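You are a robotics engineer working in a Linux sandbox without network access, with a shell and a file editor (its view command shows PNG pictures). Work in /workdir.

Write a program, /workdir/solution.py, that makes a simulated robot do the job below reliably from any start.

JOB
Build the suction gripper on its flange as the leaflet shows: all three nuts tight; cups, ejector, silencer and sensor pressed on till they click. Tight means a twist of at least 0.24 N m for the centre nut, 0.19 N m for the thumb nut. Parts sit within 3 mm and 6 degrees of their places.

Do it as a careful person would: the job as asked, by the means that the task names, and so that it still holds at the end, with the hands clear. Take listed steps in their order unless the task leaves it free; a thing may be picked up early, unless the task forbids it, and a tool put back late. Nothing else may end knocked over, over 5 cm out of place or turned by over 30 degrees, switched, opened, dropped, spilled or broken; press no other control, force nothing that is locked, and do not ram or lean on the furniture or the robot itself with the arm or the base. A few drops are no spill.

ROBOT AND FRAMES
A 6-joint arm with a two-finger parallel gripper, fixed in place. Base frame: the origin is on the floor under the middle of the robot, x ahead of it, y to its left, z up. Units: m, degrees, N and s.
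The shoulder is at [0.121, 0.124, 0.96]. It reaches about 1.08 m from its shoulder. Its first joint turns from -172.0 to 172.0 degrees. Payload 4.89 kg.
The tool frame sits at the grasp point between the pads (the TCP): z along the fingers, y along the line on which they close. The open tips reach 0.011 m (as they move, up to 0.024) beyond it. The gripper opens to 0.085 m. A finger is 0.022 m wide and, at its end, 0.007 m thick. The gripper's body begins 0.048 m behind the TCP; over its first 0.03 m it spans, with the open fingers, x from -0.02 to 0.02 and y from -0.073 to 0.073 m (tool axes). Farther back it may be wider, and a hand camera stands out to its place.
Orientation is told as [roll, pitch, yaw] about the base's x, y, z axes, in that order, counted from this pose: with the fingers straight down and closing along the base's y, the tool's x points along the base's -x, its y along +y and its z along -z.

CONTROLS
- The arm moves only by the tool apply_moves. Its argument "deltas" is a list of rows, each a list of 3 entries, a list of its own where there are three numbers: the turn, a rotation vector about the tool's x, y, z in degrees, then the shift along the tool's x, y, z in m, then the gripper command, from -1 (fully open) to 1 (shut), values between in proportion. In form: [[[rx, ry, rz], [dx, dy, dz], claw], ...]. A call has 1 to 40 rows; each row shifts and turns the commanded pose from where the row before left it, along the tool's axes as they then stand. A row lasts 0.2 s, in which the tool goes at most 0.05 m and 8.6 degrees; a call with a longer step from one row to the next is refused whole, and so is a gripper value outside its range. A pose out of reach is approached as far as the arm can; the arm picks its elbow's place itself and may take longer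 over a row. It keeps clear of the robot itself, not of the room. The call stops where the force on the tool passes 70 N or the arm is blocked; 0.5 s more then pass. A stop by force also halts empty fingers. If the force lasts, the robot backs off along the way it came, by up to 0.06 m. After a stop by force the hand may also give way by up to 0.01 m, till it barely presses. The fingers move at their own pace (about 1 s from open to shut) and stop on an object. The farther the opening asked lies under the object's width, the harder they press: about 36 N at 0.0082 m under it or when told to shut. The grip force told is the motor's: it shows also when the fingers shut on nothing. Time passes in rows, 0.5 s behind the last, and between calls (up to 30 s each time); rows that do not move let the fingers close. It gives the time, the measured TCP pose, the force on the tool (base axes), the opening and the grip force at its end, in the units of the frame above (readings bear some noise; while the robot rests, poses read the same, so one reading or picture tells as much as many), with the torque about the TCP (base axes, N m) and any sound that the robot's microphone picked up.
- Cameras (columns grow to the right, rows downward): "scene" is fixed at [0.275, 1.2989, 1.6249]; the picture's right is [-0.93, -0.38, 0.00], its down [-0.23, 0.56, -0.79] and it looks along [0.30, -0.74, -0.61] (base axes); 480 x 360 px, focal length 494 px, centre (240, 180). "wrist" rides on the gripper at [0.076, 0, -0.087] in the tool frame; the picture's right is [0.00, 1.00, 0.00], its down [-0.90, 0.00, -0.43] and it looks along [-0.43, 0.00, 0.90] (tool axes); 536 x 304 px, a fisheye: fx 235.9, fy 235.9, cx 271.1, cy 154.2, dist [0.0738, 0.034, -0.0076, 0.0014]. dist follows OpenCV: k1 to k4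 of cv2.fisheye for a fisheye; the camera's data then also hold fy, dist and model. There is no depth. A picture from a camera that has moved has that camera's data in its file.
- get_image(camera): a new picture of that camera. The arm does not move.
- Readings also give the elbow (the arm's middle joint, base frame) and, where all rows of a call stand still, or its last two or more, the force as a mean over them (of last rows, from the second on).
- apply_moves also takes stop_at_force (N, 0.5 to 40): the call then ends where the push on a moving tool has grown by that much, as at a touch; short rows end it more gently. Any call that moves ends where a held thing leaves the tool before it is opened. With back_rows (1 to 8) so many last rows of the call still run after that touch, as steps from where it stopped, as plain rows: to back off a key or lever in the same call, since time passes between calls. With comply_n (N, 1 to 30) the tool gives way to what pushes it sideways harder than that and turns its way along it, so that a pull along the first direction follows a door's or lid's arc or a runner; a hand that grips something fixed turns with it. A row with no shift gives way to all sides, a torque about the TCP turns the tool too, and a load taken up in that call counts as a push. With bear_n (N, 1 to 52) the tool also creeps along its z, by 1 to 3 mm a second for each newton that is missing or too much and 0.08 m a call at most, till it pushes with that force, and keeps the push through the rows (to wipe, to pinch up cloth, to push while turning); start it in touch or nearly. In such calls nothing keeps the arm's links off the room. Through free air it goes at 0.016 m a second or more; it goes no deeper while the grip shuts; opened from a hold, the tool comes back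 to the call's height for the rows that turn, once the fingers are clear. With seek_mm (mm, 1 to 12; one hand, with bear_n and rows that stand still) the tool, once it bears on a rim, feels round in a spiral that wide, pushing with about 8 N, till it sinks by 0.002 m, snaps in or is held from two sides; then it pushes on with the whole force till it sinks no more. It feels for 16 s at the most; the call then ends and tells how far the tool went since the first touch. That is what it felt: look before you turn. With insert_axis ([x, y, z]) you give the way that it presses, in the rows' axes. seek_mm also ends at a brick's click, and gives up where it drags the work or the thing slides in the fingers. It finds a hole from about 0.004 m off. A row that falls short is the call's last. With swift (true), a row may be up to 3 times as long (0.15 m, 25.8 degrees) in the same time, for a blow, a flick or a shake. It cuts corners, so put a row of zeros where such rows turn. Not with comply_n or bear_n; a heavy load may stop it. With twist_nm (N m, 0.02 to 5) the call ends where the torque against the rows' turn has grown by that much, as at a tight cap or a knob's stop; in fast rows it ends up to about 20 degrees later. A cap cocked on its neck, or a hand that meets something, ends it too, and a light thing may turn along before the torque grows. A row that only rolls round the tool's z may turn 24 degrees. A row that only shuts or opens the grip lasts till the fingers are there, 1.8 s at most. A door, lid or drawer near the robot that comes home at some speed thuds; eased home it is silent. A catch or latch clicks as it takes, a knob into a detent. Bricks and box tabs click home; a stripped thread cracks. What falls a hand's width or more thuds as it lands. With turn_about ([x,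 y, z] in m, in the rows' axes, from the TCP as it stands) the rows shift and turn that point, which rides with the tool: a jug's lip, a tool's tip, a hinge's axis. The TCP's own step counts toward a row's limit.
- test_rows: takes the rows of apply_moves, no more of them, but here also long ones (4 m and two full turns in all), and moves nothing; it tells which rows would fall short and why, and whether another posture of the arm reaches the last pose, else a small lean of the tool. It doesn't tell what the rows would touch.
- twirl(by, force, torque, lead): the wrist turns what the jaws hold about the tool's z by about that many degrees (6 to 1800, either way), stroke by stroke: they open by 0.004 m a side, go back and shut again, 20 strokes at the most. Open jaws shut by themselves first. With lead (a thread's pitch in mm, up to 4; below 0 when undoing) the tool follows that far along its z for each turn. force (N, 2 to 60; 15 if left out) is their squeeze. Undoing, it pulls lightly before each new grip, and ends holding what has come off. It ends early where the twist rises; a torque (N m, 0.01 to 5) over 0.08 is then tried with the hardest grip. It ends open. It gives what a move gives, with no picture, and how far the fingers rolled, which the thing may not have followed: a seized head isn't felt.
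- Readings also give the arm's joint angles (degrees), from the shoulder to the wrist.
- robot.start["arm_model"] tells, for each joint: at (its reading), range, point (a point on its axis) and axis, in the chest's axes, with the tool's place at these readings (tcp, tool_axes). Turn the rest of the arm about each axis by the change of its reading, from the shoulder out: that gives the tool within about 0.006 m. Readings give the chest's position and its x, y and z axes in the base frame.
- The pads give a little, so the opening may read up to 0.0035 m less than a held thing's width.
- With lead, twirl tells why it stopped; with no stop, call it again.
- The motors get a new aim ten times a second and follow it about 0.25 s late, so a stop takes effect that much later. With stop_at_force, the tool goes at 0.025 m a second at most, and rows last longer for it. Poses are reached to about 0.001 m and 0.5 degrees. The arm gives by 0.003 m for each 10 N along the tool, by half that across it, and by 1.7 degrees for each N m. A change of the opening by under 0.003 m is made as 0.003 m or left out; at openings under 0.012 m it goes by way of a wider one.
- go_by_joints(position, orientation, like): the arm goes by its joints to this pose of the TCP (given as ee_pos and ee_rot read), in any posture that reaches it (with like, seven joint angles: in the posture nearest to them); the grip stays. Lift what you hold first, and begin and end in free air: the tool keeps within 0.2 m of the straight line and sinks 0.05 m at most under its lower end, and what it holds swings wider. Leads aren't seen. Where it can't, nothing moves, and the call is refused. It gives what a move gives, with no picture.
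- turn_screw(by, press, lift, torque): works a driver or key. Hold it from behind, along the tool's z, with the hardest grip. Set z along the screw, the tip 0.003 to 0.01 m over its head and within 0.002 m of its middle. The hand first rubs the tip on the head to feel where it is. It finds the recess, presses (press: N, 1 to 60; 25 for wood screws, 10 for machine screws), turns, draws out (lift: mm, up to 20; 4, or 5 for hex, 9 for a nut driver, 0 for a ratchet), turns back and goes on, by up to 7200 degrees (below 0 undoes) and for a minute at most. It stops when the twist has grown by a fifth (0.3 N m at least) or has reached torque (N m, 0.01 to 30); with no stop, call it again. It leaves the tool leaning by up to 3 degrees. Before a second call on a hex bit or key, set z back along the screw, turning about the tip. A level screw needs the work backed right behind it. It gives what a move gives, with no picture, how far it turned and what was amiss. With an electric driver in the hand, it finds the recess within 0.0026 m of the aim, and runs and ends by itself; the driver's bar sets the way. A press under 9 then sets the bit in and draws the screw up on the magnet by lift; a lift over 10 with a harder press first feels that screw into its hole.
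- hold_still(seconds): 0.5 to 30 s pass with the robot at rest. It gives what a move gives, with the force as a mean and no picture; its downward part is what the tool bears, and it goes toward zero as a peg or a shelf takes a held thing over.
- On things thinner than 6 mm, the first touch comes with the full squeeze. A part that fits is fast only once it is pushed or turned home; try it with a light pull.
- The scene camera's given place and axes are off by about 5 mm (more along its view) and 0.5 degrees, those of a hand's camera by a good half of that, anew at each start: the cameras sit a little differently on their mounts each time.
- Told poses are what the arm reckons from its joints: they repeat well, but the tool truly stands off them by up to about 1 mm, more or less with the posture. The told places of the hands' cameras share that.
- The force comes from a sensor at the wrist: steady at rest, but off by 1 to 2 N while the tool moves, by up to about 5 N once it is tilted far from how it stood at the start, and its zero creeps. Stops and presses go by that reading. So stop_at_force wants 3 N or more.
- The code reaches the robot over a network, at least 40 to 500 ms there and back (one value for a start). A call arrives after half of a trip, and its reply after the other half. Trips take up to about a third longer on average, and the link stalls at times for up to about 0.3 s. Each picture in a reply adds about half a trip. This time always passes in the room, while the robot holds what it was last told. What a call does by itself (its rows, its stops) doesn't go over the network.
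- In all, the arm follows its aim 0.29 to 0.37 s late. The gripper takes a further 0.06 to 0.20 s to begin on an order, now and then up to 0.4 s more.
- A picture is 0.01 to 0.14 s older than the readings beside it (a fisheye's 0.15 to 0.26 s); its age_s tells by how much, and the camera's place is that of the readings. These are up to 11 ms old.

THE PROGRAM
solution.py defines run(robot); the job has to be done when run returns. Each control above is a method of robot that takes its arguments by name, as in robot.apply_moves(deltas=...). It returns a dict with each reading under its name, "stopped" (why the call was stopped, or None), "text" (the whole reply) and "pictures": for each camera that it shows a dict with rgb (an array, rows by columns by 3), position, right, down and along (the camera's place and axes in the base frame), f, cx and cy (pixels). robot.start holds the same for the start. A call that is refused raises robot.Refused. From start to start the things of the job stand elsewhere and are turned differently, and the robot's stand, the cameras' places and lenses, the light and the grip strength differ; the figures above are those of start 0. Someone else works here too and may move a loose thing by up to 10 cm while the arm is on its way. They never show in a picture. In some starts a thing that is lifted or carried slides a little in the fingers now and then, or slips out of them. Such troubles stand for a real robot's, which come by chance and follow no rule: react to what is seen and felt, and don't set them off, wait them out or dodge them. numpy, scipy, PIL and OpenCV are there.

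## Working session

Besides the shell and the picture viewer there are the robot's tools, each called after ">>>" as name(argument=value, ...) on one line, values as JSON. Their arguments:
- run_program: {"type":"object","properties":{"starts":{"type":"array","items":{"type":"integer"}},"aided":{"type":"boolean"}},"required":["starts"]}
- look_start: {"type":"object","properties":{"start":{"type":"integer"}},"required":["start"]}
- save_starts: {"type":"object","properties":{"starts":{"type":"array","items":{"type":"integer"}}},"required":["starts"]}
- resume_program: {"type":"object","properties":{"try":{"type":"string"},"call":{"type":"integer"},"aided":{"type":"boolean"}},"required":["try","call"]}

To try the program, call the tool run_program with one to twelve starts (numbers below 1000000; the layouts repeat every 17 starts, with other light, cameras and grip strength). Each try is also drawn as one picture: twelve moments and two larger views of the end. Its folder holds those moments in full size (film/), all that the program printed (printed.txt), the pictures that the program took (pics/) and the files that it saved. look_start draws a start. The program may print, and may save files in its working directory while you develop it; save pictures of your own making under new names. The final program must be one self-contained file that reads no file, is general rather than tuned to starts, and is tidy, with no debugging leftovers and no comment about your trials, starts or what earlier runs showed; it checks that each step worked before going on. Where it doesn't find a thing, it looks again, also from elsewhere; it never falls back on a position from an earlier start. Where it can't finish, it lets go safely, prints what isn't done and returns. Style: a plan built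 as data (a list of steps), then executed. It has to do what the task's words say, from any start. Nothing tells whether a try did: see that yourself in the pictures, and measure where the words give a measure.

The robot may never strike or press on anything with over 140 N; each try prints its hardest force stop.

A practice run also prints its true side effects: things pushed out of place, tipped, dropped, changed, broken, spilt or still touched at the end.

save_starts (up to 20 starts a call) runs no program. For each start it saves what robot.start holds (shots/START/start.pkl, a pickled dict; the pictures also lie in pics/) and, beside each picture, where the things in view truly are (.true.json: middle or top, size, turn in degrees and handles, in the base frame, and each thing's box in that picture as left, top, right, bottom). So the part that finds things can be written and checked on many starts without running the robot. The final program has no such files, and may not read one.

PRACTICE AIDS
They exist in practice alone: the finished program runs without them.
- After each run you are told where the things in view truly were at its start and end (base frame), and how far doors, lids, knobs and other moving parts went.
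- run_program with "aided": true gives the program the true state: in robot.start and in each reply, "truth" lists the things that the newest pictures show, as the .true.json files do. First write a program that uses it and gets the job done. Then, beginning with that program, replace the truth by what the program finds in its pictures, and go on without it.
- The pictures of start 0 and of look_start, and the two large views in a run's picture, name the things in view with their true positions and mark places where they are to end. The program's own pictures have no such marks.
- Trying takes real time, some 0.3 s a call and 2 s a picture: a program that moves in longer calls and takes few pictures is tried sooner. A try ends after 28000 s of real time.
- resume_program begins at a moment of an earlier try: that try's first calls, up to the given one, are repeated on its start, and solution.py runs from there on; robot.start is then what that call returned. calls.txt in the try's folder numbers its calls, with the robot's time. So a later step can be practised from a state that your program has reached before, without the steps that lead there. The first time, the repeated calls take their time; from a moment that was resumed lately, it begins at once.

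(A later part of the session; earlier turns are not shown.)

```bash
cd /workdir/dev; cat p1_shapes.py p2_vision.py
```

```text
"""Builds the suction gripper on its flange, step by step as the leaflet shows.

Lengths are in millimetres, angles in degrees and forces in newtons; they are
converted where the robot is spoken to. Places are in the robot's base frame.
"""
from collections import Counter
from dataclasses import dataclass, field, replace
from functools import cached_property, lru_cache
from itertools import product

import cv2
import numpy as np
from scipy import ndimage
from scipy.optimize import least_squares
from scipy.spatial import KDTree
from scipy.spatial.distance import cdist
from scipy.spatial.transform import Rotation

X, Y, Z = np.eye(3)
FINGERS_DOWN = np.diag([-1.0, 1.0, -1.0])


class Trouble(Exception):
    """An attempt went wrong; the step may be tried again."""


class GiveUp(Exception):
    """The job cannot be finished."""


# ---------------------------------------------------------------- geometry

def turn(axis, degrees=1.0):
    return Rotation.from_rotvec(np.asarray(axis, float) * degrees, degrees=True).as_matrix()


def unit(v):
    return v / np.maximum(np.linalg.norm(v, axis=-1, keepdims=True), 1e-9)


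def bearing(v):
    return float(np.degrees(np.arctan2(v[1], v[0])))


def wrap(degrees, period=360.0):
    return (degrees + period / 2) % period - period / 2


def apart(a, b):
    """Distance seen from above."""
    return np.linalg.norm((np.asarray(a) - b)[..., :2], axis=-1)


def spread(low, high, step, least=1):
    """Evenly spaced values strictly between two ends."""
    n = max(least, round((high - low) / step))
    return low + (np.arange(n) + 0.5) * (high - low) / n


def spokes(radius, step, least):
    a = spread(0, 2 * np.pi, step / max(radius, 0.1), least)
    return np.stack([np.cos(a), np.sin(a), 0 * a], 1)


def circle(centre, radius):
    out = spokes(radius, 2.5, 14)
    return centre + radius * out, np.cross(Z, out)


def segment(a, b):
    length = np.linalg.norm(b - a)
    s = spread(0.6, length - 0.6, 2.5 + length / 50)
    return a + np.outer(s, unit(b - a)), np.tile(unit(b - a), (len(s), 1))


def joined(pieces):
    return tuple(np.concatenate(column) for column in zip(*pieces))


# ------------------------------------------------------------------ shapes

class Round:
    """An upright cylinder or cone."""

    def __init__(self, paint, z0, z1, r0, r1=None, x=0.0, y=0.0):
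        self.paint, self.z0, self.z1, self.r0 = paint, z0, z1, r0
        self.r1 = r0 if r1 is None else r1
        self.axis = np.array([x, y, 0.0])
        self.hull = np.concatenate([circle(self.axis + z * Z, self.radius(z))[0] for z in (z0, z1)])

    def radius(self, z):
        return self.r0 + (self.r1 - self.r0) * (z - self.z0) / (self.z1 - self.z0)

    def depth(self, p):
        z = p[..., 2]
        return np.minimum(np.minimum(z - self.z0, self.z1 - z), self.radius(z) - apart(p, self.axis))

    def blocks(self, starts, ways):
        """Which of these rays pass through the solid."""
        middle = self.axis + (self.z0 + self.z1) / 2 * Z
        half = np.hypot(max(self.r0, self.r1), (self.z1 - self.z0) / 2)
        first = np.maximum(((middle - starts) * ways).sum(1) - half, 0)
        steps = first[:, None] + np.r_[0, np.arange(0.7, 2 * half, 1.2)]
        return (self.depth(starts[:, None] + steps[..., None] * ways[:, None]) > 0.03).any(1)

    def edges(self, eye):
        low, high = self.axis + self.z0 * Z, self.axis + self.z1 * Z
        out = [circle(low, self.r0), circle(high, self.r1)]
        ratio = self.radius(eye[2]) / apart(eye, self.axis)
        if abs(ratio) < 1:
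            for side in (-1, 1):
                way = turn(Z, bearing(eye - self.axis) + side * np.degrees(np.arccos(ratio))) @ X
                out.append(segment(low + self.r0 * way, high + self.r1 * way))
        return out

    def skin(self, step):
        out = []
        slope = (self.r1 - self.r0) / (self.z1 - self.z0)
        for z in spread(self.z0, self.z1, step):
            way = spokes(self.radius(z), step, 8)
            out.append((self.axis + z * Z + self.radius(z) * way, unit(way - slope * Z)))
        for z, full, up in ((self.z0, self.r0, -Z), (self.z1, self.r1, Z)):
            for r in spread(0, full, step):
                way = spokes(r, step, 3)
                out.append((self.axis + z * Z + r * way, np.tile(up, (len(way), 1))))
        return joined(out)


class Block:
    """A box along the axes of its part."""

    def __init__(self, paint, xs, ys, zs):
        self.paint = paint
        self.low, self.high = np.sort(np.array([xs, ys, zs], float), axis=1).T

    @cached_property
    def hull(self):
        return joined(self.edges(None))[0]

    def depth(self, p):
        return np.minimum(p - self.low, self.high - p).min(-1)

    def blocks(self, starts, ways):
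        """Which of these rays pass through the solid."""
        ends = (np.array([self.low + 0.03, self.high - 0.03])[:, None] - starts) / (ways + 1e-12)
        return ends.max(0).min(1) > np.maximum(ends.min(0).max(1), 0)

    def distance(self, p):
        beyond = np.maximum(self.low - p, p - self.high)
        return np.linalg.norm(np.maximum(beyond, 0), axis=-1) + np.minimum(beyond.max(-1), 0)

    def edges(self, eye):
        out = []
        for ends in product((False, True), repeat=3):
            corner = np.where(ends, self.high, self.low)
            for k in np.flatnonzero(~np.array(ends)):
                out.append(segment(corner, np.where(np.arange(3) == k, self.high, corner)))
        return out

    def skin(self, step):
        out = []
        for k, (level, sign) in product(range(3), ((self.low, -1), (self.high, 1))):
            ticks = [[level[k]] if j == k else spread(self.low[j], self.high[j], step) for j in range(3)]
            points = np.array(list(product(*ticks)))
            out.append((points, np.tile(sign * np.eye(3)[k], (len(points), 1))))
        return joined(out)


class Shape:
    """Solids, and holes (x, y, z, radius) in their faces; the origin is the middle of the foot."""

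    def __init__(self, solids, holes=(), step=3.0):
        self.solids, self.holes = solids, holes
        skins = [solid.skin(step) for solid in solids]
        points, normals = joined(skins)
        paints = np.concatenate([[s.paint] * len(p) for s, (p, _) in zip(solids, skins)])
        bare = self.depth(points + 0.5 * normals) < 0
        for x, y, z, r in holes:
            bare &= np.linalg.norm(points - (x, y, z), axis=1) > r + 1
        self.points, self.normals, self.paints = points[bare], normals[bare], paints[bare]
        self.hull = np.concatenate([solid.hull for solid in solids])
        self.round = all(isinstance(solid, Round) for solid in solids)
        self.middle = (self.points.min(0) + self.points.max(0)) / 2
        self.radius = np.linalg.norm(self.points - self.middle, axis=1).max() + step / 2

    def depth(self, p):
        return np.max([solid.depth(p) for solid in self.solids], axis=0)

    def edges(self, eye):
        lines = [line for solid in self.solids for line in solid.edges(eye)]
        return joined(lines + [circle(np.array(hole[:3], float), hole[3]) for hole in self.holes])


SIDES = (-1, 1)
PIN_X, SOCKET_X, GROOVE_X, POST_Y = 22.0, 60.0, 105.0, 50.0
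NEST_TOP, BASE_TOP, BLOCK_TOP, STUD_TOP = 10.0, 14.0, 44.0, 74.0
BEAM_THICK, GROOVE_FLOOR, BEAM_STUD_TOP, NIPPLE_TOP = 16.0, 11.0, 34.0, 26.0
ARM_THICK, POST_TOP, EJECTOR_TOP = 12.0, 45.0, 34.0

SHAPES = {
    "flange": Shape(
        [Block("grey", (-55, 55), (-55, 55), (0, BASE_TOP)),
         Block("grey", (-33.8, 33.8), (-25.4, 25.4), (BASE_TOP, BLOCK_TOP)),
         Round("steel", BLOCK_TOP, STUD_TOP, 3.8)],
        [(42 * i, 42 * j, BASE_TOP, 4.3) for i, j in product(SIDES, SIDES)]
        + [(PIN_X * i, 0, BLOCK_TOP, 4.4) for i in SIDES], step=4.0),
    "nest": Shape(
        [Block("grey", *[(55.5 * i, 70 * i), (25 * j, 70 * j)][::order], (0, NEST_TOP))
         for i, j, order in product(SIDES, SIDES, SIDES)], step=4.0),
    "leaflet": Shape([Block("grey", (-212, 212), (0, 2), (0, 303))], step=10.0),
    "pin": Shape([Round("steel", 0.4, 27.5, 3.75)], step=2.0),
    "beam": Shape(
        [Block("orange", (-93.3, 93.3), (-18, 18), (0, BEAM_THICK))]
        + [Block("orange", (93.3 * i, 116.7 * i), (-18, 18), (0, GROOVE_FLOOR)) for i in SIDES]
        + [Block("orange", (116.7 * i, 125 * i), (-18, 18), (0, BEAM_THICK)) for i in SIDES]
        + [Round("steel", GROOVE_FLOOR, BEAM_STUD_TOP - 0.5, 2.9, x=GROOVE_X * i) for i in SIDES]
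        + [Round("brass", BEAM_THICK, NIPPLE_TOP - 0.5, 4.0, x=SOCKET_X)],
        [(0, 0, BEAM_THICK, 4.55), (-SOCKET_X, 0, BEAM_THICK, 5.2)]
        + [(PIN_X * i, 0, BEAM_THICK, 4.25) for i in SIDES], step=4.0),
    "centre nut": Shape([Round("black", 0, 7, 9), Round("black", 7, 22, 18.1)], [(0, 0, 22, 4.35)]),
    "cross arm": Shape(
        [Block("metal", (-11, 11), (-61.5, 61.5), (0, ARM_THICK))]
        + [Round("brass", ARM_THICK, POST_TOP - 0.5, 3.4, y=POST_Y * i) for i in SIDES],
        [(0, 0, ARM_THICK, 3.65)]),
    "thumb nut": Shape([Round("metal", 0, 4, 7), Round("metal", 4, 16, 12.5)], [(0, 0, 16, 3.2)]),
    "sleeve": Shape([Round("metal", 0, 23.6, 8)], [(0, 0, 23.6, 3.65), (0, 0, 0, 3.65)]),
    "cup": Shape([Round("blue", 0, 11.5, 9.3), Round("blue", 11.5, 16.5, 9.3, 11.8),
                  Round("blue", 18, 25, 9, 14.85)]),
    "sensor": Shape([Round("steel", 0, 12, 4.9), Round("steel", 12, 38, 7.9), Round("yellow", 38, 49.7, 7.9)]),
    "ejector": Shape([Block("green", (-16, 16), (-13.8, 13.8), (0, 25.7)), Round("brass", 25.7, EJECTOR_TOP, 8.8)],
                     [(0, 0, EJECTOR_TOP, 5.1)]),
    "silencer": Shape([Round("brown", 0, 7, 4.4), Round("brown", 7, 24.6, 9, 6.8)]),
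}


@dataclass(eq=False)
class Thing:
    """A shape at a place."""
    kind: str
    origin: np.ndarray
    axes: np.ndarray = field(default_factory=lambda: np.eye(3))

    @property
    def shape(self):
        return SHAPES[self.kind]

    @property
    def middle(self):
        return self.world(self.shape.middle)

    @property
    def yaw(self):
        return bearing(self.axes[:, 0])

    @property
    def tilt(self):
        return round(np.degrees(np.arccos(np.clip(self.axes[2, 2], -1, 1))))

    @property
    def next_tilt(self):
        """What one turn of the hand can bring the tilt down to."""
        return 90 if self.tilt > 120 else 0

    @property
    def upright(self):
        return self.tilt < 25

    @property
    def points(self):
        return self.world(self.shape.points)

    def world(self, p):
        return np.asarray(p, float) @ self.axes.T + self.origin

    def local(self, p):
        return (p - self.origin) @ self.axes

    def moved(self, shift, spin=(0, 0, 0), pivot=None):
        rotation = turn(spin)
        pivot = self.middle if pivot is None else pivot
        return replace(self, origin=pivot + rotation @ (self.origin - pivot) + shift, axes=rotation @ self.axes)

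    def seen_from(self, frame):
        return replace(self, origin=frame.local(self.origin), axes=frame.axes.T @ self.axes)

    def carried_by(self, frame):
        return replace(self, origin=frame.world(self.origin), axes=frame.axes @ self.axes)

    def hides(self, points, eye):
        """Which of the points lie in or behind this thing, seen from the eye."""
        rays = unit(eye - points)
        along = ((self.middle - points) * rays).sum(1)
        aside = np.linalg.norm(points + along[:, None] * rays - self.middle, axis=1)
        near = (aside < self.shape.radius) & (along > -self.shape.radius)
        hidden = np.zeros(len(points), bool)
        if near.any():
            starts, ways = self.local(points[near] + 0.5 * rays[near]), rays[near] @ self.axes
            hidden[near] = np.any([solid.blocks(starts, ways) for solid in self.shape.solids], axis=0)
        return hidden


# -------------------------------------------------------------- the gripper

FULL_OPENING = 85.0
CAMERA_AT = np.array([76.0, 0.0, -87.0])


def tip_reach(opening):
    """How far the finger tips stand beyond the TCP; they swing on a parallel linkage."""
    return float(np.sqrt(57.1 ** 2 - (opening / 2 - 4.9) ** 2) - 32.8)


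@lru_cache
def finger_blocks(opening):
    """Both fingers with their links, in the tool frame."""
    half, tip = opening / 2, tip_reach(opening)
    pieces = ((11, 7, 0), (11, 12, 8), (20, 17, 32), (14, 33, 39), (20, max(31, 58 - half), 62))
    return [Block("black", (-x, x), (side * half, side * (half + out)), (-70, tip - back))
            for side, (x, out, back) in product(SIDES, pieces)]


FINGER_SWEEP = [Block("black", (-20, 20), (-76, 76), (-70, -21)), Block("black", (-20, 20), (-60, 60), (-70, -8)),
                Block("black", (-11, 11), (-55, 55), (-70, 12)), Block("black", (-11, 11), (-36, 36), (-70, 24))]
PALM = Block("black", (-20, 20), (-25, 25), (-100, -49))
HAND_BLOCKS = [Block("black", (-20, 20), (-64, 64), (-100, -48)),
               Block("black", (-57, 40), (-45, 45), (-290, -70)),
               Block("black", (40, 104), (-18, 18), (-125, -76))]


@dataclass(frozen=True, eq=False)
class Pose:
    """The TCP's place, the way the camera faces (yaw) and how far the fingers lean that way."""
    at: np.ndarray
    yaw: float
    lean: float = 0.0

    @cached_property
    def axes(self):
        return turn(Z, self.yaw) @ turn(Y, -self.lean) @ FINGERS_DOWN

    @staticmethod
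    def of(at, axes, near_yaw=0.0):
        yaw = near_yaw + wrap(bearing(axes[:, 1]) - 90 - near_yaw)
        return Pose(at, yaw, bearing((-axes[2, 2], axes[:, 2] @ turn(Z, yaw) @ X)))

    def shifted(self, by):
        return replace(self, at=self.at + by)

    def world(self, p):
        return np.asarray(p, float) @ self.axes.T + self.at

    def local(self, p):
        return (p - self.at) @ self.axes

    def steps_to(self, goal, step):
        """Poses on the straight way to the goal, no farther apart than one row may go."""
        change = (goal.at - self.at, goal.yaw - self.yaw, goal.lean - self.lean)
        n = int(np.ceil(max(np.linalg.norm(change[0]) / step, np.hypot(*change[1:]) / 7.5, 0.5)))
        return [Pose(self.at + s * change[0], self.yaw + s * change[1], self.lean + s * change[2])
                for s in np.arange(1, n + 1) / n]


class Reach:
    """Closed-form kinematics of the arm, with the link lengths read from its model."""

    def __init__(self, start):
        model = start["arm_model"]
        points = 1e3 * (np.array(model["point"]) + start["chest position"])
        side = np.array(model["axis"][1])
        flat = points - np.outer((points - points[0]) @ side, side)
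        self.base = points[0]
        self.offsets = (points - points[0]) @ side
        self.upper, self.fore = (np.linalg.norm(flat[a] - flat[b]) for a, b in ((3, 1), (4, 3)))
        to_tcp = 1e3 * (np.array(model["tcp"]) - model["point"][5])
        self.wrist, self.hand = abs(to_tcp @ model["axis"][5]), abs(to_tcp @ model["axis"][6])

    def posture(self, pose, spare=12.0):
        """The last joint's angle and the corners of the arm from the elbow on; None without some reach to spare."""
< truncated lines 379-436 >
...re
        self.mount = np.zeros(6) if mount is None else mount
        self.told_eye = 1e3 * np.array(picture["position"], float)
        self.told_axes = Rotation.from_matrix(
            np.array([picture["right"], picture["down"], picture["along"]], float).T).as_matrix()
        self.tool, self.opening, self.painted = tool, opening, {}
        rgb = cv2.GaussianBlur(np.asarray(picture["rgb"], np.float32), (0, 0), 0.7)
        logs = np.log(rgb + 6)
        colour = np.dstack([logs[..., 0] - logs[..., 1], logs[..., 2] - logs[..., 1], logs[..., 1]])
        bench = self.bench_colour(colour)
        self.colour = colour - bench
        self.foreign = self.unlike_bench()
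        opponent = np.array([[0.4, 0.45, 0.15], [1.1, -1.1, 0], [0, -0.9, 0.9]], np.float32)
        self.signal = rgb @ opponent.T / np.exp(bench[2])
        gx, gy = (cv2.Sobel(self.signal, -1, *order, scale=0.125) for order in ((1, 0), (0, 1)))
        self.grain = np.dstack([(gx * gx).sum(2), (gx * gy).sum(2), (gy * gy).sum(2)])
        self.open = np.zeros(rgb.shape[:2], np.float32)
        self.open[3:-3, 3:-3] = 1
        if tool is not None:
            self.mask_hand(opening)

    @staticmethod
    def bench_colour(colour):
        red, blue, level = colour.reshape(-1, 3).T
        greenish = (red > -0.3) & (red < -0.035) & (blue > -0.3) & (blue < -0.02) & (level > 4.3)
        if greenish.sum() < 500:
            return np.array([-0.13, -0.11, 5.2], np.float32)
        counts, reds, blues = np.histogram2d(red[greenish], blue[greenish], 30, [[-0.3, 0], [-0.3, 0]])
        i, j = np.unravel_index(ndimage.gaussian_filter(counts, 1).argmax(), counts.shape)
        greenish &= np.hypot(red - reds[i] - 0.005, blue - blues[j] - 0.005) < 0.04
        return np.median(colour.reshape(-1, 3)[greenish], axis=0)

    def unlike_bench(self):
        """From 0 to 1 per pixel. Polished steel mirrors the bench's green and shows by its darkness alone."""
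        tinted, level = ramp(np.hypot(*self.colour[..., :2].T).T, 0.04, 0.08), self.colour[..., 2]
        foreign = tinted
        for _ in range(2):
            total, weight = (cv2.GaussianBlur(image * (1.001 - foreign), (0, 0), 9) for image in (level, 1))
            foreign = np.maximum(tinted, ramp(abs(level - total / weight), 0.12, 0.25))
        return foreign

    def paint(self, name):
        """From 0 to 1 per pixel: how much it looks like that paint."""
        if name not in self.painted:
            red, blue, tolerance, darkest, brightest = PAINTS[name]
            level = self.colour[..., 2]
            off = np.hypot(self.colour[..., 0] - red, self.colour[..., 1] - blue)
            self.painted[name] = (ramp(off, 1.2 * tolerance, 0.7 * tolerance) * self.foreign
                                  * ramp(np.minimum(level - darkest, brightest - level), -0.1, 0.1))
        return self.painted[name]

    def covered(self, things, margin=3):
        """1 in the pixels that these things take up."""
        mask = np.zeros_like(self.open)
        for thing in things:
            for solid in thing.shape.solids:
                points = thing.world(solid.hull)
                points = points[(points - self.eye) @ self.told_axes[:, 2] > 1]
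                if len(points):
                    cv2.fillConvexPoly(mask, cv2.convexHull(self.project(points).round().astype(np.int32)), 1)
        return cv2.dilate(mask, np.ones((2 * margin + 1,) * 2, np.uint8))

    def depths(self, things):
        """Per pixel, the distance to the nearest of these things."""
        points = np.concatenate([thing.points for thing in things])
        uv = self.project(points)
        seen = self.shows(uv)
        depths = np.full_like(self.open, 1e4)
        np.minimum.at(depths, tuple(uv[seen].round().astype(int).T[::-1]), np.linalg.norm(points - self.eye, axis=1)[seen])
        return ndimage.grey_opening(depths, 7)

    @cached_property
    def colour_range(self):
        return [nearby(self.colour, np.ones((3, 3), np.uint8)) for nearby in (cv2.erode, cv2.dilate)]

    def differs(self, points, colours):
        """From 0 to 1: how much these colours differ from what this view shows at or next to the points."""
        uv = self.project(points)
        low, high = (sample(limit, uv) for limit in self.colour_range)
        return ramp(np.maximum(low - colours, colours - high).max(-1), 0.03, 0.16)

    def mask_hand(self, opening):
        for block in finger_blocks(opening) + [PALM]:
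            outline = self.project(self.tool.world(block.hull))
            cv2.fillConvexPoly(self.open, cv2.convexHull(outline.round().astype(np.int32)), 0)
        self.open = cv2.erode(self.open, np.ones((3, 3), np.uint8))
        rows, columns = np.indices(self.open.shape)
        self.open[np.hypot(columns - self.picture["cx"], rows - self.picture["cy"]) > 1.14 * self.picture["f"]] = 0

    def camera(self, mount=None):
        mount = self.mount if mount is None else mount
        return self.told_eye + self.told_axes @ mount[:3], self.told_axes @ turn(mount[3:])

    @property
    def eye(self):
        return self.camera()[0]

    def project(self, points, mount=None):
        eye, axes = self.camera(mount)
        q, lens = (points - eye) @ axes, self.picture
        if lens.get("model") == "fisheye":
            off = np.hypot(q[..., 0], q[..., 1]) + 1e-9
            angle = np.arctan2(off, q[..., 2])
            scale = angle * np.polyval([*lens["dist"][::-1], 1], angle ** 2) / off
        else:
            scale = 1 / np.maximum(q[..., 2], 1e-3)
        return q[..., :2] * scale[..., None] * (lens["f"], lens.get("fy", lens["f"])) + (lens["cx"], lens["cy"])

    def shows(self, uv):
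        return sample(self.open, uv) > 0.99

    def unhidden(self, points, things):
        seen = self.shows(self.project(points))
        for thing in things:
            if seen.any():
                seen[seen] = ~thing.hides(points[seen], self.eye)
        return seen

    def outline(self, thing, others=()):
        """The thing's edges that can be seen: points in space and their normals in the picture."""
        points, tangents = thing.shape.edges(thing.local(self.eye))
        points, tangents = thing.world(points), tangents @ thing.axes.T
        seen = self.unhidden(points, [thing, *others])
        points, tangents = points[seen], tangents[seen]
        foreshortened = np.linalg.norm(np.cross(tangents, unit(points - self.eye)), axis=1)
        keep = np.diff(np.floor(np.cumsum(np.minimum(1.3 * foreshortened, 1))), prepend=0) > 0
        along = unit(self.project(points[keep] + 0.2 * tangents[keep]) - self.project(points[keep]))
        return points[keep], along[:, ::-1] * (1, -1)

    def edge_strength(self, uv, normals):
        """From 0 to 1: how plainly an edge with that normal passes there."""
        xx, xy, yy = np.moveaxis(sample(self.grain, uv), -1, 0)
        across = np.maximum(xx * normals[..., 0] ** 2 + 2 * xy * normals.prod(-1) + yy * normals[..., 1] ** 2, 0)
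        lead = np.maximum(np.sqrt(across) - np.sqrt(np.maximum(xx + yy - across, 0)), 0)
        return lead / (lead + 0.03)

    def nearest_edges(self, uv, normals, reach):
        """Where the picture's edges cross the normals, and how much each crossing counts."""
        offsets = np.arange(-reach - 1, reach + 1.01, 0.25)
        rays = uv[:, None] + offsets[:, None] * normals[:, None]
        along = 0.8 * normals[:, None, ::-1] * (1, -1)
        profile = sum(sample(self.signal, rays + k * along) for k in (-1, 0, 1)) / 3
        slope = ndimage.gaussian_filter1d(np.linalg.norm(profile[:, 4:] - profile[:, :-4], axis=-1), 1.5, axis=1)
        offsets, inner = offsets[3:-3], slope[:, 1:-1]
        peaks = (inner >= slope[:, :-2]) & (inner > slope[:, 2:])
        merit = peaks * np.sqrt(inner) * np.exp(-0.5 * (offsets / reach) ** 2)
        rows, best = np.arange(len(uv)), merit.argmax(1)
        before, peak, after = (slope[rows, best + k] for k in range(3))
        fine = np.clip(0.5 * (before - after) / np.minimum(before - 2 * peak + after, -1e-9), -1, 1)
        weights = peaks[rows, best] * ramp(peak, 0.015, 0.09)
        return uv + (offsets[best] + 0.25 * fine)[:, None] * normals, weights


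# ------------------------------------------------------------------ fitting

def slides(*ways):
    """Freedoms of a fit: (shift, spin, how far it may be off)."""
    return [(way, np.zeros(3), doubt) for way, doubt in ways]


def spins(*ways):
    return [(np.zeros(3), way, doubt) for way, doubt in ways]


ON_BENCH = slides((X, 10), (Y, 10)) + spins((Z, 10))
IN_SPACE = ON_BENCH + slides((Z, 5)) + spins((X, 10), (Y, 10))
MOUNT_DOUBT = np.array([3, 3, 5, 0.3, 0.3, 0.3])


def align(thing, views, others, span, step, yaws=(0,)):
    """The best of all shifts and turns on a grid, by the edges that the views show."""
    ticks = np.arange(-span, span + 0.01, step)
    shifts = np.array(list(product(ticks, ticks, [0.0])))
    best, best_score = thing, -1.0
    for yaw in yaws:
        turned = thing.moved(0, yaw * Z)
        total, count = 0.0, 10
        for view in views:
            points, normals = view.outline(turned, others)
            keep = slice(None, None, 1 + len(points) // 200)
            if len(points):
                total += view.edge_strength(view.project(points[keep] + shifts[:, None]), normals[keep]).sum(1)
                count += len(points[keep])
        if np.max(total) / count > best_score:
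            best, best_score = turned.moved(shifts[np.argmax(total)]), np.max(total) / count
    return best


def refine(thing, views, others, freedoms, reaches=(3, 2, 1.5, 1.5), mount=None, pivot=None):
    """Least-squares fit of the thing's edges to the views; a given camera mount is fitted too, in place."""
    shifts, turns, doubts = (np.array(column, float) for column in zip(*freedoms))
    n = len(freedoms)
    start, state = thing, np.zeros(n) if mount is None else np.r_[np.zeros(n), mount]
    doubts = doubts if mount is None else np.r_[doubts, MOUNT_DOUBT]

    def placed(x):
        return start.moved(x[:n] @ shifts, x[:n] @ turns, pivot)

    for reach in reaches:
        thing, matches = placed(state), []
        for view in views:
            points, normals = view.outline(thing, others)
            if len(points):
                matches.append((view, thing.local(points), normals,
                                *view.nearest_edges(view.project(points), normals, reach)))
        if not matches:
            break

        def misfit(x):
            at = placed(x)
            return np.concatenate([((view.project(at.world(points), None if mount is None else x[n:]) - found)
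                                    * normals).sum(1) for view, points, normals, found, _ in matches])

        errors, trust = misfit(state), np.concatenate([match[4] for match in matches])
        slopes = np.stack([(misfit(state + 0.01 * e) - errors) / 0.01 for e in np.eye(len(state))], 1)
        change = np.zeros(len(state))
        for _ in range(4):
            weights = trust / (1 + ((errors + slopes @ change) / (0.3 * reach)) ** 2)
            change = -np.linalg.solve(slopes.T * weights @ slopes + np.diag(doubts ** -2.0),
                                      slopes.T @ (weights * errors) + state / doubts ** 2)
        state = state + change
        if mount is not None:
            mount[:] = state[n:]
    return placed(state)


def edge_support(thing, views, others=()):
    """The share of the thing's edges that the views show right where they should be."""
    hits, count = 0.0, 5
    for view in views:
        points, normals = view.outline(thing, others)
        if len(points):
            uv = view.project(points)
            slack = max(1.0, 0.9 * view.picture["f"] / np.linalg.norm(thing.middle - view.eye))
            found, weights = view.nearest_edges(uv, normals, 2 * slack)
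            hits += (np.sqrt(weights) * ramp(np.linalg.norm(found - uv, axis=1) / slack, 1.4, 0.6)).sum()
            count += len(points)
    return hits / count


def paint_support(thing, views, others=()):
    """The share of the thing's visible skin that has the right colour."""
    hits, count = 0.0, 3
    keep = slice(None, None, 1 + len(thing.shape.points) // 300)
    normals, paints = thing.shape.normals[keep] @ thing.axes.T, thing.shape.paints[keep]
    points = thing.points[keep] + 0.3 * normals
    for view in views:
        seen = (unit(view.eye - points) * normals).sum(1) > 0.3
        seen[seen] = view.unhidden(points[seen], [thing, *others])
        for name in set(paints[seen]):
            hits += sample(view.paint(name), view.project(points[seen & (paints == name)])).sum()
        count += seen.sum()
    return hits / count


def support(thing, views, others=()):
    return edge_support(thing, views, others) * paint_support(thing, views, others)


def calibrate(flange, views, mount):
    """Fits the flange to each view alone, then finds the camera mount (in place) that makes them agree."""
    alone = [refine(align(flange, [view], [], 16, 1, (-2, 0, 2)), [view], [], ON_BENCH + slides((Z, 8)),
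                    (4, 3, 3, 2, 1.5)) for view in views]
    seen = [view.project(fit.points[::40]) for view, fit in zip(views, alone)]

    def placed(x):
        return flange.moved(x[0] * X + x[1] * Y, x[2] * Z)

    def misfit(x):
        return np.concatenate([(view.project(placed(x).points[::40], x[3:]) - uv).ravel()
                               for view, uv in zip(views, seen)] + [x[3:] / MOUNT_DOUBT])

    best = least_squares(misfit, np.r_[0, 0, 0, mount], loss="soft_l1").x
    mount[:] = best[3:]
    return refine(placed(best), views, [], ON_BENCH, (3, 2, 2, 1.5, 1.5), mount=mount)


def ground_grid(centre, axes, half_x, half_y, step):
    xs, ys = np.meshgrid(np.arange(-half_x, half_x + 1, step), np.arange(-half_y, half_y + 1, step), indexing="ij")
    return centre + np.stack([xs, ys, 0 * xs], -1) @ axes.T


def flange_guesses(view, grid, step):
    """Places on the grid that look like a dark grey square amid bare bench, best first."""
    uv = view.project(grid)
    red, blue, level = np.moveaxis(sample(view.colour, uv), -1, 0)
    seen = view.shows(uv)
    grey = seen & (abs(red - 0.14) < 0.09) & (abs(blue - 0.13) < 0.09) & (level < 0.1) & (level > -1.6)
    bench = seen & (np.hypot(red, blue) < 0.06)
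    orange = seen & (red > 0.6) & (blue < -0.2)

    def share(mask, size):
        return ndimage.uniform_filter(mask.astype(np.float32), round(size / step) | 1, mode="constant")

    def ring(mask):
        return share(mask, 300) * 300 ** 2 - share(mask, 200) * 200 ** 2

    score = share(share(grey, 100), 30) * (ring(bench) / np.maximum(ring(seen), 2e4)) ** 0.5
    score *= 1 + ramp(share(orange, 560) * 560 ** 2, 1000, 5000)
    peaks = (score == ndimage.maximum_filter(score, round(160 / step))) & (score > 0.25)
    return grid[peaks][np.argsort(-score[peaks])]
```

```bash
cd /workdir/dev; sed -n 376,407p p1_shapes.py; sed -n 1,32p p2_vision.py; cat p3_find.py
```

```text
    def posture(self, pose, spare=12.0):
        """The last joint's angle and the corners of the arm from the elbow on; None without some reach to spare."""
        tool = pose.axes
        top = pose.at - self.hand * tool[:, 2]
        radius = apart(top, self.base)
        if radius < self.offsets[6] + 90:
            return None
        first = bearing(top - self.base) - np.degrees(np.arcsin(self.offsets[6] / radius))
        ahead, side, _ = turn(Z, first).T
        outward = unit(np.cross(tool[:, 2], side))
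        knuckle = top - self.wrist * outward
        r, h = (knuckle - self.base) @ ahead, knuckle[2] - self.base[2]
        span = np.hypot(r, h)
        if not 190 < span < self.upper + self.fore - spare:
            return None
        rise = np.arctan2(h, r) + np.arccos((span ** 2 + self.upper ** 2 - self.fore ** 2) / (2 * span * self.upper))
        elbow = self.base + self.upper * (np.cos(rise) * ahead + np.sin(rise) * Z) + self.offsets[3] * side
        last = bearing((-outward @ tool[:, 0], outward @ tool[:, 1]))
        last += 360 * round((first - pose.yaw - last) / 360)
        if abs(last) > 172 - spare:
            return None
        return last, np.array([elbow, knuckle + (self.offsets[4] - self.offsets[5]) * side, knuckle, top])

    def facing(self, point):
        """The yaw at which the last joint is mid-range over this point."""
        return bearing(point - self.base) - np.degrees(np.arcsin(min(1, self.offsets[6] / apart(point, self.base))))

    def unwound(self, pose):
        """The same pose with its yaw on the turn that the last joint can make."""
        middle = self.facing(pose.at)
        return replace(pose, yaw=middle + wrap(pose.yaw - middle))


# ---------------------------------------------------------------- pictures

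def sample(image, uv):
    """Bilinear look-up at any array of pixel places."""
    flat = uv.reshape(-1, 2).astype(np.float32)
    padded = np.resize(flat, (-(-len(flat) // 1024), 1024, 2))
    values = cv2.remap(image, padded, None, cv2.INTER_LINEAR, borderMode=cv2.BORDER_REPLICATE)
    return values.reshape((-1,) + image.shape[2:])[:len(flat)].reshape(uv.shape[:-1] + image.shape[2:])


def ramp(value, low, high):
    return np.clip((value - low) / (high - low), 0, 1)


# Per paint: log red/green and log blue/green against the bench, the tolerance, and the range of log brightness.
PAINTS = {"orange": (0.82, -0.52, 0.35, -2.0, 1.0), "blue": (-0.44, 0.54, 0.35, -2.0, 1.0),
          "green": (-0.47, -0.22, 0.25, -2.0, 1.0), "brown": (0.29, -0.47, 0.22, -1.4, 0.0),
          "yellow": (0.26, -0.9, 0.45, -0.5, 1.0), "brass": (0.2, -0.3, 1.2, -2.0, 1.0),
          "black": (0.07, 0.07, 0.17, -3.0, -0.45), "grey": (0.11, 0.11, 0.12, -2.0, 1.0),
          "metal": (0.11, 0.05, 0.12, -0.8, 1.0), "steel": (0.04, 0.04, 0.2, -1.1, 1.0)}


class View:
    """A picture with its camera. Colours are told against the bench's green, which cancels light and cast."""

    def __init__(self, picture, mount=None, tool=None, opening=None):
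        self.picture = picture
        self.mount = np.zeros(6) if mount is None else mount
        self.told_eye = 1e3 * np.array(picture["position"], float)
        self.told_axes = Rotation.from_matrix(


# ------------------------------------------------------------ finding parts

def tipped(axis, *angles):
    return [turn(axis, angle) for angle in angles]


@dataclass(frozen=True, eq=False)
class Grip:
    """A point of the part that comes between the pads, its width there, and the axis of closing (None: any)."""
    centre: tuple
    width: float
    across: np.ndarray = None
    lying: bool = True      # whether it also serves while the part lies


@dataclass(frozen=True)
class Sort:
    """What is known of a kind of part."""
    paint: str              # the colour that tells it in pictures
    top: float              # the height of the face on which it is felt
    fallen: list            # how it can rest besides upright
    grips: list             # where to hold it; the first is the one to mount it with
    straddle: float = 0.0   # the opening at which the finger tips pass a stud that stands out of that face
    period: float = 360.0   # the turn after which it is the same
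    alike: tuple = (0,)     # turns after which it looks nearly the same
    ends: tuple = (0,)      # turns about a level axis after which it is the same


SORTS = {
    "beam": Sort("orange", BEAM_THICK, tipped(X, 90, -90, 180),
                 [Grip((x, 0, 9), 36, Y) for x in (0, -40, 40)] + [Grip((GROOVE_X, 0, 28), 6)],
                 straddle=14),
    "cross arm": Sort("metal", ARM_THICK, tipped(Y, 90, 167, 180),
                      [Grip((0, y, 11), 22, X) for y in (0, -28, 28)] + [Grip((0, POST_Y * i, 27), 7) for i in SIDES],
                      straddle=13, period=180),
    "centre nut": Sort("black", 22, tipped(Y, 90, 180), [Grip((0, 0, 13), 36)]),
    "ejector": Sort("green", EJECTOR_TOP, tipped(Y, 90, 180) + tipped(X, 90),
                    [Grip((0, 0, 13), 28, Y), Grip((0, 0, 13), 32, X)], period=180, alike=(0, 90)),
    "cup": Sort("blue", 25, tipped(Y, 77.5, 180), [Grip((0, 0, 18), 30)]),
    "sensor": Sort("yellow", 50, tipped(Y, 90, 180), [Grip((0, 0, 35), 16)]),
    "silencer": Sort("brown", 25, tipped(Y, 97, 180), [Grip((0, 0, 12), 18)]),
    "thumb nut": Sort("metal", 16, tipped(Y, 90, 180), [Grip((0, 0, 10), 25)]),
    "sleeve": Sort("metal", 24, tipped(Y, 90), [Grip((0, 0, 15), 16)], straddle=12, ends=(0, 180)),
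    "pin": Sort("steel", 28, tipped(Y, 90), [Grip((0, 0, 23), 8, lying=False), Grip((0, 0, 18.5), 8)],
                ends=(0, 180)),
}
PLAUSIBLE, FAINT = 0.42, 0.1     # the support that a new find needs, and a part where it was seen before
LEAFLET_LEAN = 30.0


def resting(kind, axes, level):
    """The part with these axes on the bench, its middle over the origin."""
    thing = Thing(kind, np.zeros(3), axes)
    return thing.moved(np.r_[-thing.middle[:2], level - thing.world(thing.shape.hull)[:, 2].min()])


def overlap(a, b):
    if np.linalg.norm(a.middle - b.middle) > a.shape.radius + b.shape.radius:
        return False
    small, large = sorted((a, b), key=lambda thing: thing.shape.radius)
    return large.shape.depth(large.local(np.vstack([small.points, small.middle]))).max() > 1.2


def showing(views, point, most=3, things=()):
    """The nearest views that show this point."""
    near = [view for view in views if view.unhidden(point[None], things)[0]]
    return sorted(near, key=lambda view: np.linalg.norm(view.eye - point))[:most]


def without(things, thing):
    return [other for other in things if other.kind != thing.kind or np.linalg.norm(other.middle - thing.middle) > 1]


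def around(things, thing, margin=60):
    return [other for other in without(things, thing)
            if apart(other.middle, thing.middle) < other.shape.radius + thing.shape.radius + margin]


def right_way_round(beam, views, others):
    """The beam's socket and nipple have the same outline from above, but only the nipple's top is yellow."""
    tops = beam.world([(SOCKET_X * side, 0, NIPPLE_TOP) for side in SIDES])
    lead = sum(np.diff(sample(view.colour, view.project(tops)) @ (-1, -1, 1))[0]
               for view in views if view.unhidden(tops, others).all())
    return beam.moved(0, 180 * Z) if lead < 0 else beam


def settled(thing, views, others):
    """The thing slid and turned on the bench till it fits, after its support."""
    thing = refine(thing, views, others, ON_BENCH, (5, 3, 2, 1.5))
    if thing.kind == "beam" and thing.upright:
        thing = right_way_round(thing, views, others)
    return support(thing, views, others), thing


class Search:
    """Looks for upright parts in a patch of the bench; things that are known already are blanked out of the views."""
    STEP = 2.5

    def __init__(self, views, known, axes, centre, half_x, half_y):
        self.views, self.known, self.axes, self.level = views, [], axes, centre[2]
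        self.grid = ground_grid(centre, axes, half_x, half_y, self.STEP)
        self.bare = [view.open for view in views]
        self.blank(known)
        self.clear = np.max([sample(view.open * (1 - view.foreign), view.project(self.grid))
                             * (apart(self.grid, view.eye) < 400) for view in views], axis=0)
        self.ground = self.outline()

    def outline(self):
        """The cells that are on the bench."""
        patches, _ = ndimage.label(ndimage.binary_opening(self.clear > 0.5, iterations=3))
        mask = np.zeros(patches.shape, np.uint8)
        if patches.any():
            cells = np.argwhere(patches == 1 + np.bincount(patches.ravel())[1:].argmax())
            cv2.fillConvexPoly(mask, cv2.convexHull(cells[:, ::-1].astype(np.int32)), 1)
        return ndimage.binary_erosion(mask, iterations=2)

    def blank(self, things):
        self.known += things
        self.bare = [bare * (1 - view.covered(things, 1)) for view, bare in zip(self.views, self.bare)]
        self.layers = {}

    def layer(self, paint, height):
        """How well the views agree that this paint is at this height over each cell."""
        if (paint, height) not in self.layers:
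            total, weight, points = 0.0, 0.02, self.grid + height * Z
            for view, bare in zip(self.views, self.bare):
                seen, match = np.moveaxis(sample(np.dstack([bare, view.paint(paint)]), view.project(points)), -1, 0)
                seen = seen * ramp(apart(points, view.eye), 420, 150)
                total, weight = total + seen * match, weight + seen
            self.layers[paint, height] = ((total / weight) ** 2).astype(np.float32)
        return self.layers[paint, height]

    def stencil(self, thing, solids, height):
        """The solids' section at this height, less a band round it."""
        half = self.STEP * np.ceil(thing.shape.radius / self.STEP + 4)
        cells = thing.local(ground_grid((self.level + height) * Z, self.axes, half, half, self.STEP))
        depth = np.max([solid.depth(cells) for solid in solids], axis=0)
        inside = depth > -0.5
        band = ndimage.binary_dilation(inside, iterations=4) & ~ndimage.binary_dilation(inside)
        return (inside / max(inside.sum(), 1) - 1.2 * band / max(band.sum(), 1)).astype(np.float32)

    def seeds(self, kind, most):
        """Rough places of the upright part, with the range of its turn that is left open."""
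        sort, model = SORTS[kind], resting(kind, np.eye(3), self.level)
        solids = [solid for solid in model.shape.solids if solid.paint == sort.paint]
        height = 2 * round((model.world(np.concatenate([s.hull for s in solids]))[:, 2].mean() - self.level) / 2)
        step = 360.0 if model.shape.round else min(15.0, 600 / model.shape.radius)
        turned = [model.moved(0, yaw * Z) for yaw in spread(0, sort.period, step)]
        scores = np.array([cv2.filter2D(self.layer(sort.paint, height), -1, self.stencil(thing, solids, height),
                                        borderType=cv2.BORDER_CONSTANT) for thing in turned])
        best = scores.max(0) * self.ground
        peaks = np.argwhere((best == ndimage.maximum_filter(best, 7)) & (best > 0.08))
        for i, j in sorted(peaks, key=lambda cell: -best[tuple(cell)])[:most]:
            seed = turned[scores[:, i, j].argmax()].moved(self.grid[i, j] * (1, 1, 0))
            for end in sort.alike:
                yield seed.moved(0, end * Z), (0,) if model.shape.round else np.linspace(-step, step, 7)

    def fitted(self, seed, yaws):
        others = around(self.known, seed)
        views = showing(self.views, seed.middle, things=others)
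        return settled(align(seed, views, others, 6, 1.5, yaws), views, others)

    def find(self, kind, count):
        """The best-supported upright parts of this kind that overlap nothing; they are known from then on."""
        if count < 1:
            return []
        fits = [self.fitted(*seed) for seed in self.seeds(kind, count + 6)]
        found = []
        for score, thing in sorted(fits, key=lambda fit: -fit[0]):
            if score > PLAUSIBLE and len(found) < count and not any(overlap(thing, other) for other in self.known):
                found.append(thing)
                self.blank([thing])
        return found

    def leaflet(self):
        """The leaflet, by the straight front of the patch of bench that it hides behind the flange."""
        cells = ground_grid(np.zeros(3), np.eye(3), 250, 100, self.STEP)
        behind = (self.grid - self.grid.mean((0, 1))) @ self.axes[:, 1] > 0
        trials = []
        for yaw in range(-24, 25, 2):
            x, y, _ = np.moveaxis(cells @ turn(Z, yaw), -1, 0)
            inside = (abs(x) < 212) & (y > 0) & (y < 25)
            band = (abs(x) < 240) & (y > -20) & (y < 25) & ~inside
            score = behind * cv2.filter2D(self.clear, -1, (band / band.sum() - inside / inside.sum()))
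            trials.append((score.max(), yaw, self.grid.reshape(-1, 3)[score.argmax()]))
        _, yaw, foot = max(trials, key=lambda trial: trial[0])
        sheet = Thing("leaflet", foot, self.axes @ turn(Z, yaw) @ turn(X, -LEAFLET_LEAN))
        sheet = refine(sheet, showing(self.views, foot, 4), [], ON_BENCH, (6, 4, 3, 2), pivot=foot)
        self.blank([sheet])
        return sheet

    def clutter(self):
        """Points on whatever else stands in the patch, taken to be as high as a low tray."""
        strange = np.max([sample(view.open * view.foreign * (1 - view.covered(self.known, 5)), view.project(self.grid))
                          * (apart(self.grid, view.eye) < 400) for view in self.views], axis=0)
        cells = ndimage.binary_opening((strange > 0.5) & (self.clear < 0.3), iterations=1)
        rim = cells & ~ndimage.binary_erosion(cells)
        rim[::3, ::3] = cells[::3, ::3]
        return np.concatenate([self.grid[rim] + height * Z for height in (4, 11, 18, 25)])


class Hunt:
    """Finds a fallen part in any pose, as the solid that fills what has changed between pairs of like views."""
    TRIALS, ENOUGH = 600, 0.15

    def __init__(self, kind, pairs, fixed, loose, level):
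        self.kind, self.shape, self.paint, self.level = kind, SHAPES[kind], SORTS[kind].paint, level
        self.known, self.random = fixed + loose, np.random.default_rng(0)
        confusing = loose + [thing for thing in fixed if thing.kind in SORTS and SORTS[thing.kind].paint == self.paint]
        self.pairs = [(old, new, new.open * (1 - new.covered(confusing, 1)), new.depths(self.known))
                      for old, new in pairs]

    def filled(self, points, paint):
        """From 0 to 1: how well the views agree that something new with this paint is at these points."""
        total, weight = 0.0, 0.3
        for old, new, bare, depths in self.pairs:
            uv, distance = new.project(points), np.linalg.norm(points - new.eye, axis=-1)
            seen = sample(bare, uv) * (distance < sample(depths, uv) + 2) * ramp(distance, 560, 300)
            total += seen * sample(new.paint(paint), uv) * old.differs(points, sample(new.colour, uv))
            weight += seen
        return (total / weight) ** 2 * (points[..., 2] > self.level - 0.5)

    def scores(self, axes, middles):
        """For many poses: how well the part is filled, less how much is filled round it."""
        shape, total, count = self.shape, 0.0, 0
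        for paint in set(shape.paints):
            which = np.flatnonzero(shape.paints == paint)
            which = which[np.linspace(0, len(which) - 1, 50 if paint == self.paint else 14, dtype=int)]
            for out, worth in ((-1.0, 1.0), (4.0, -0.6)):
                points = shape.points[which] + out * shape.normals[which] - shape.middle
                total += worth * self.filled(points @ axes.swapaxes(1, 2) + middles[:, None], paint).sum(1)
            count += len(which)
        return total / count

    def score(self, thing):
        return self.scores(thing.axes[None], thing.middle[None])[0]

    def climb(self, axes, middles, free):
        """The best pose that comes of shaking these poses ever more gently: freely, or else on their face."""
        ways = np.ones((2, 1, 3)) if free else np.array([[X + Y], [Z]])
        for shake in np.geomspace(1, 0.05, 10):
            best = np.argsort(-self.scores(axes, middles))[:self.TRIALS // (10 if free else 40)].repeat(10)
            shifts, twists = self.random.normal(0, shake, (2, len(best), 3)) * ways
            shifts[::10] = twists[::10] = 0
            axes, middles = turn(twists, 500 / max(self.shape.radius, 20)) @ axes[best], middles[best] + 5 * shifts
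        return Thing(self.kind, middles[0] - axes[0] @ self.shape.middle, axes[0])

    def blobs(self, grid, step, most=3):
        """The middles of the largest changes over this patch of the bench."""
        points = grid[:, :, None] + np.outer(np.arange(3, 110, step), Z)
        mass = ndimage.gaussian_filter(self.filled(points, self.paint) ** 2, min(self.shape.radius / 3, 20) / step,
                                       mode="constant")
        peaks = (mass == ndimage.maximum_filter(mass, 9)) & (mass > 0.1 * mass.max())
        return points[peaks][np.argsort(-mass[peaks])[:most]]

    def find(self, grid, step):
        """The part's rough pose; None if nothing new fits it."""
        fits = []
        for blob in self.blobs(grid, step):
            axes = Rotation.random(4 * self.TRIALS, self.random).as_matrix()
            fits.append(self.climb(axes, blob + self.random.normal(0, self.shape.radius / 6, (len(axes), 3)), True))
        best = max(fits, key=self.score, default=None)
        return best if best and self.score(best) > self.ENOUGH else None

    def floor_under(self, point):
        tops = np.concatenate([thing.points[thing.shape.normals[:, 2] > 0.9] for thing in self.known])
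        return tops[(apart(tops, point) < 5) & (tops[:, 2] < point[2]), 2].max(initial=self.level)

    def examine(self, rough, views):
        """The pose that closer views bear out best: at rest on a face if that fits about as well, or else askew."""
        others, options = around(self.known, rough), []
        for flip in (0 * X, X) if self.shape.round else (0 * X, X, Y, Z):
            fit = refine(rough.moved(0, 180 * rough.axes @ flip), views, others, IN_SPACE, (6, 4, 3, 2, 1.5))
            options.append((self.score(fit) * support(fit, views, others), fit))
        for axes in (np.eye(3), *SORTS[self.kind].fallen):
            middle = resting(self.kind, axes, self.floor_under(rough.middle)).middle + rough.middle * (1, 1, 0)
            yaws = turn(np.outer(np.arange(0, 360, 2), Z))
            rest = self.climb(yaws @ axes, np.tile(middle, (len(yaws), 1)), False)
            for end in range(0, 360, 180 if self.shape.round or self.shape.radius > 40 else 90):
                seed = rest.moved(0, end * Z)
                if self.score(seed) > 0.5 * self.score(rough):
                    score, fit = settled(align(seed, views, others, 4, 1, (-12, -6, -2, 0, 2, 6, 12)), views, others)
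                    options.append((1.5 * self.score(fit) * score, fit))
        self.options = options
        return max(options, key=lambda option: option[0])[1]
```

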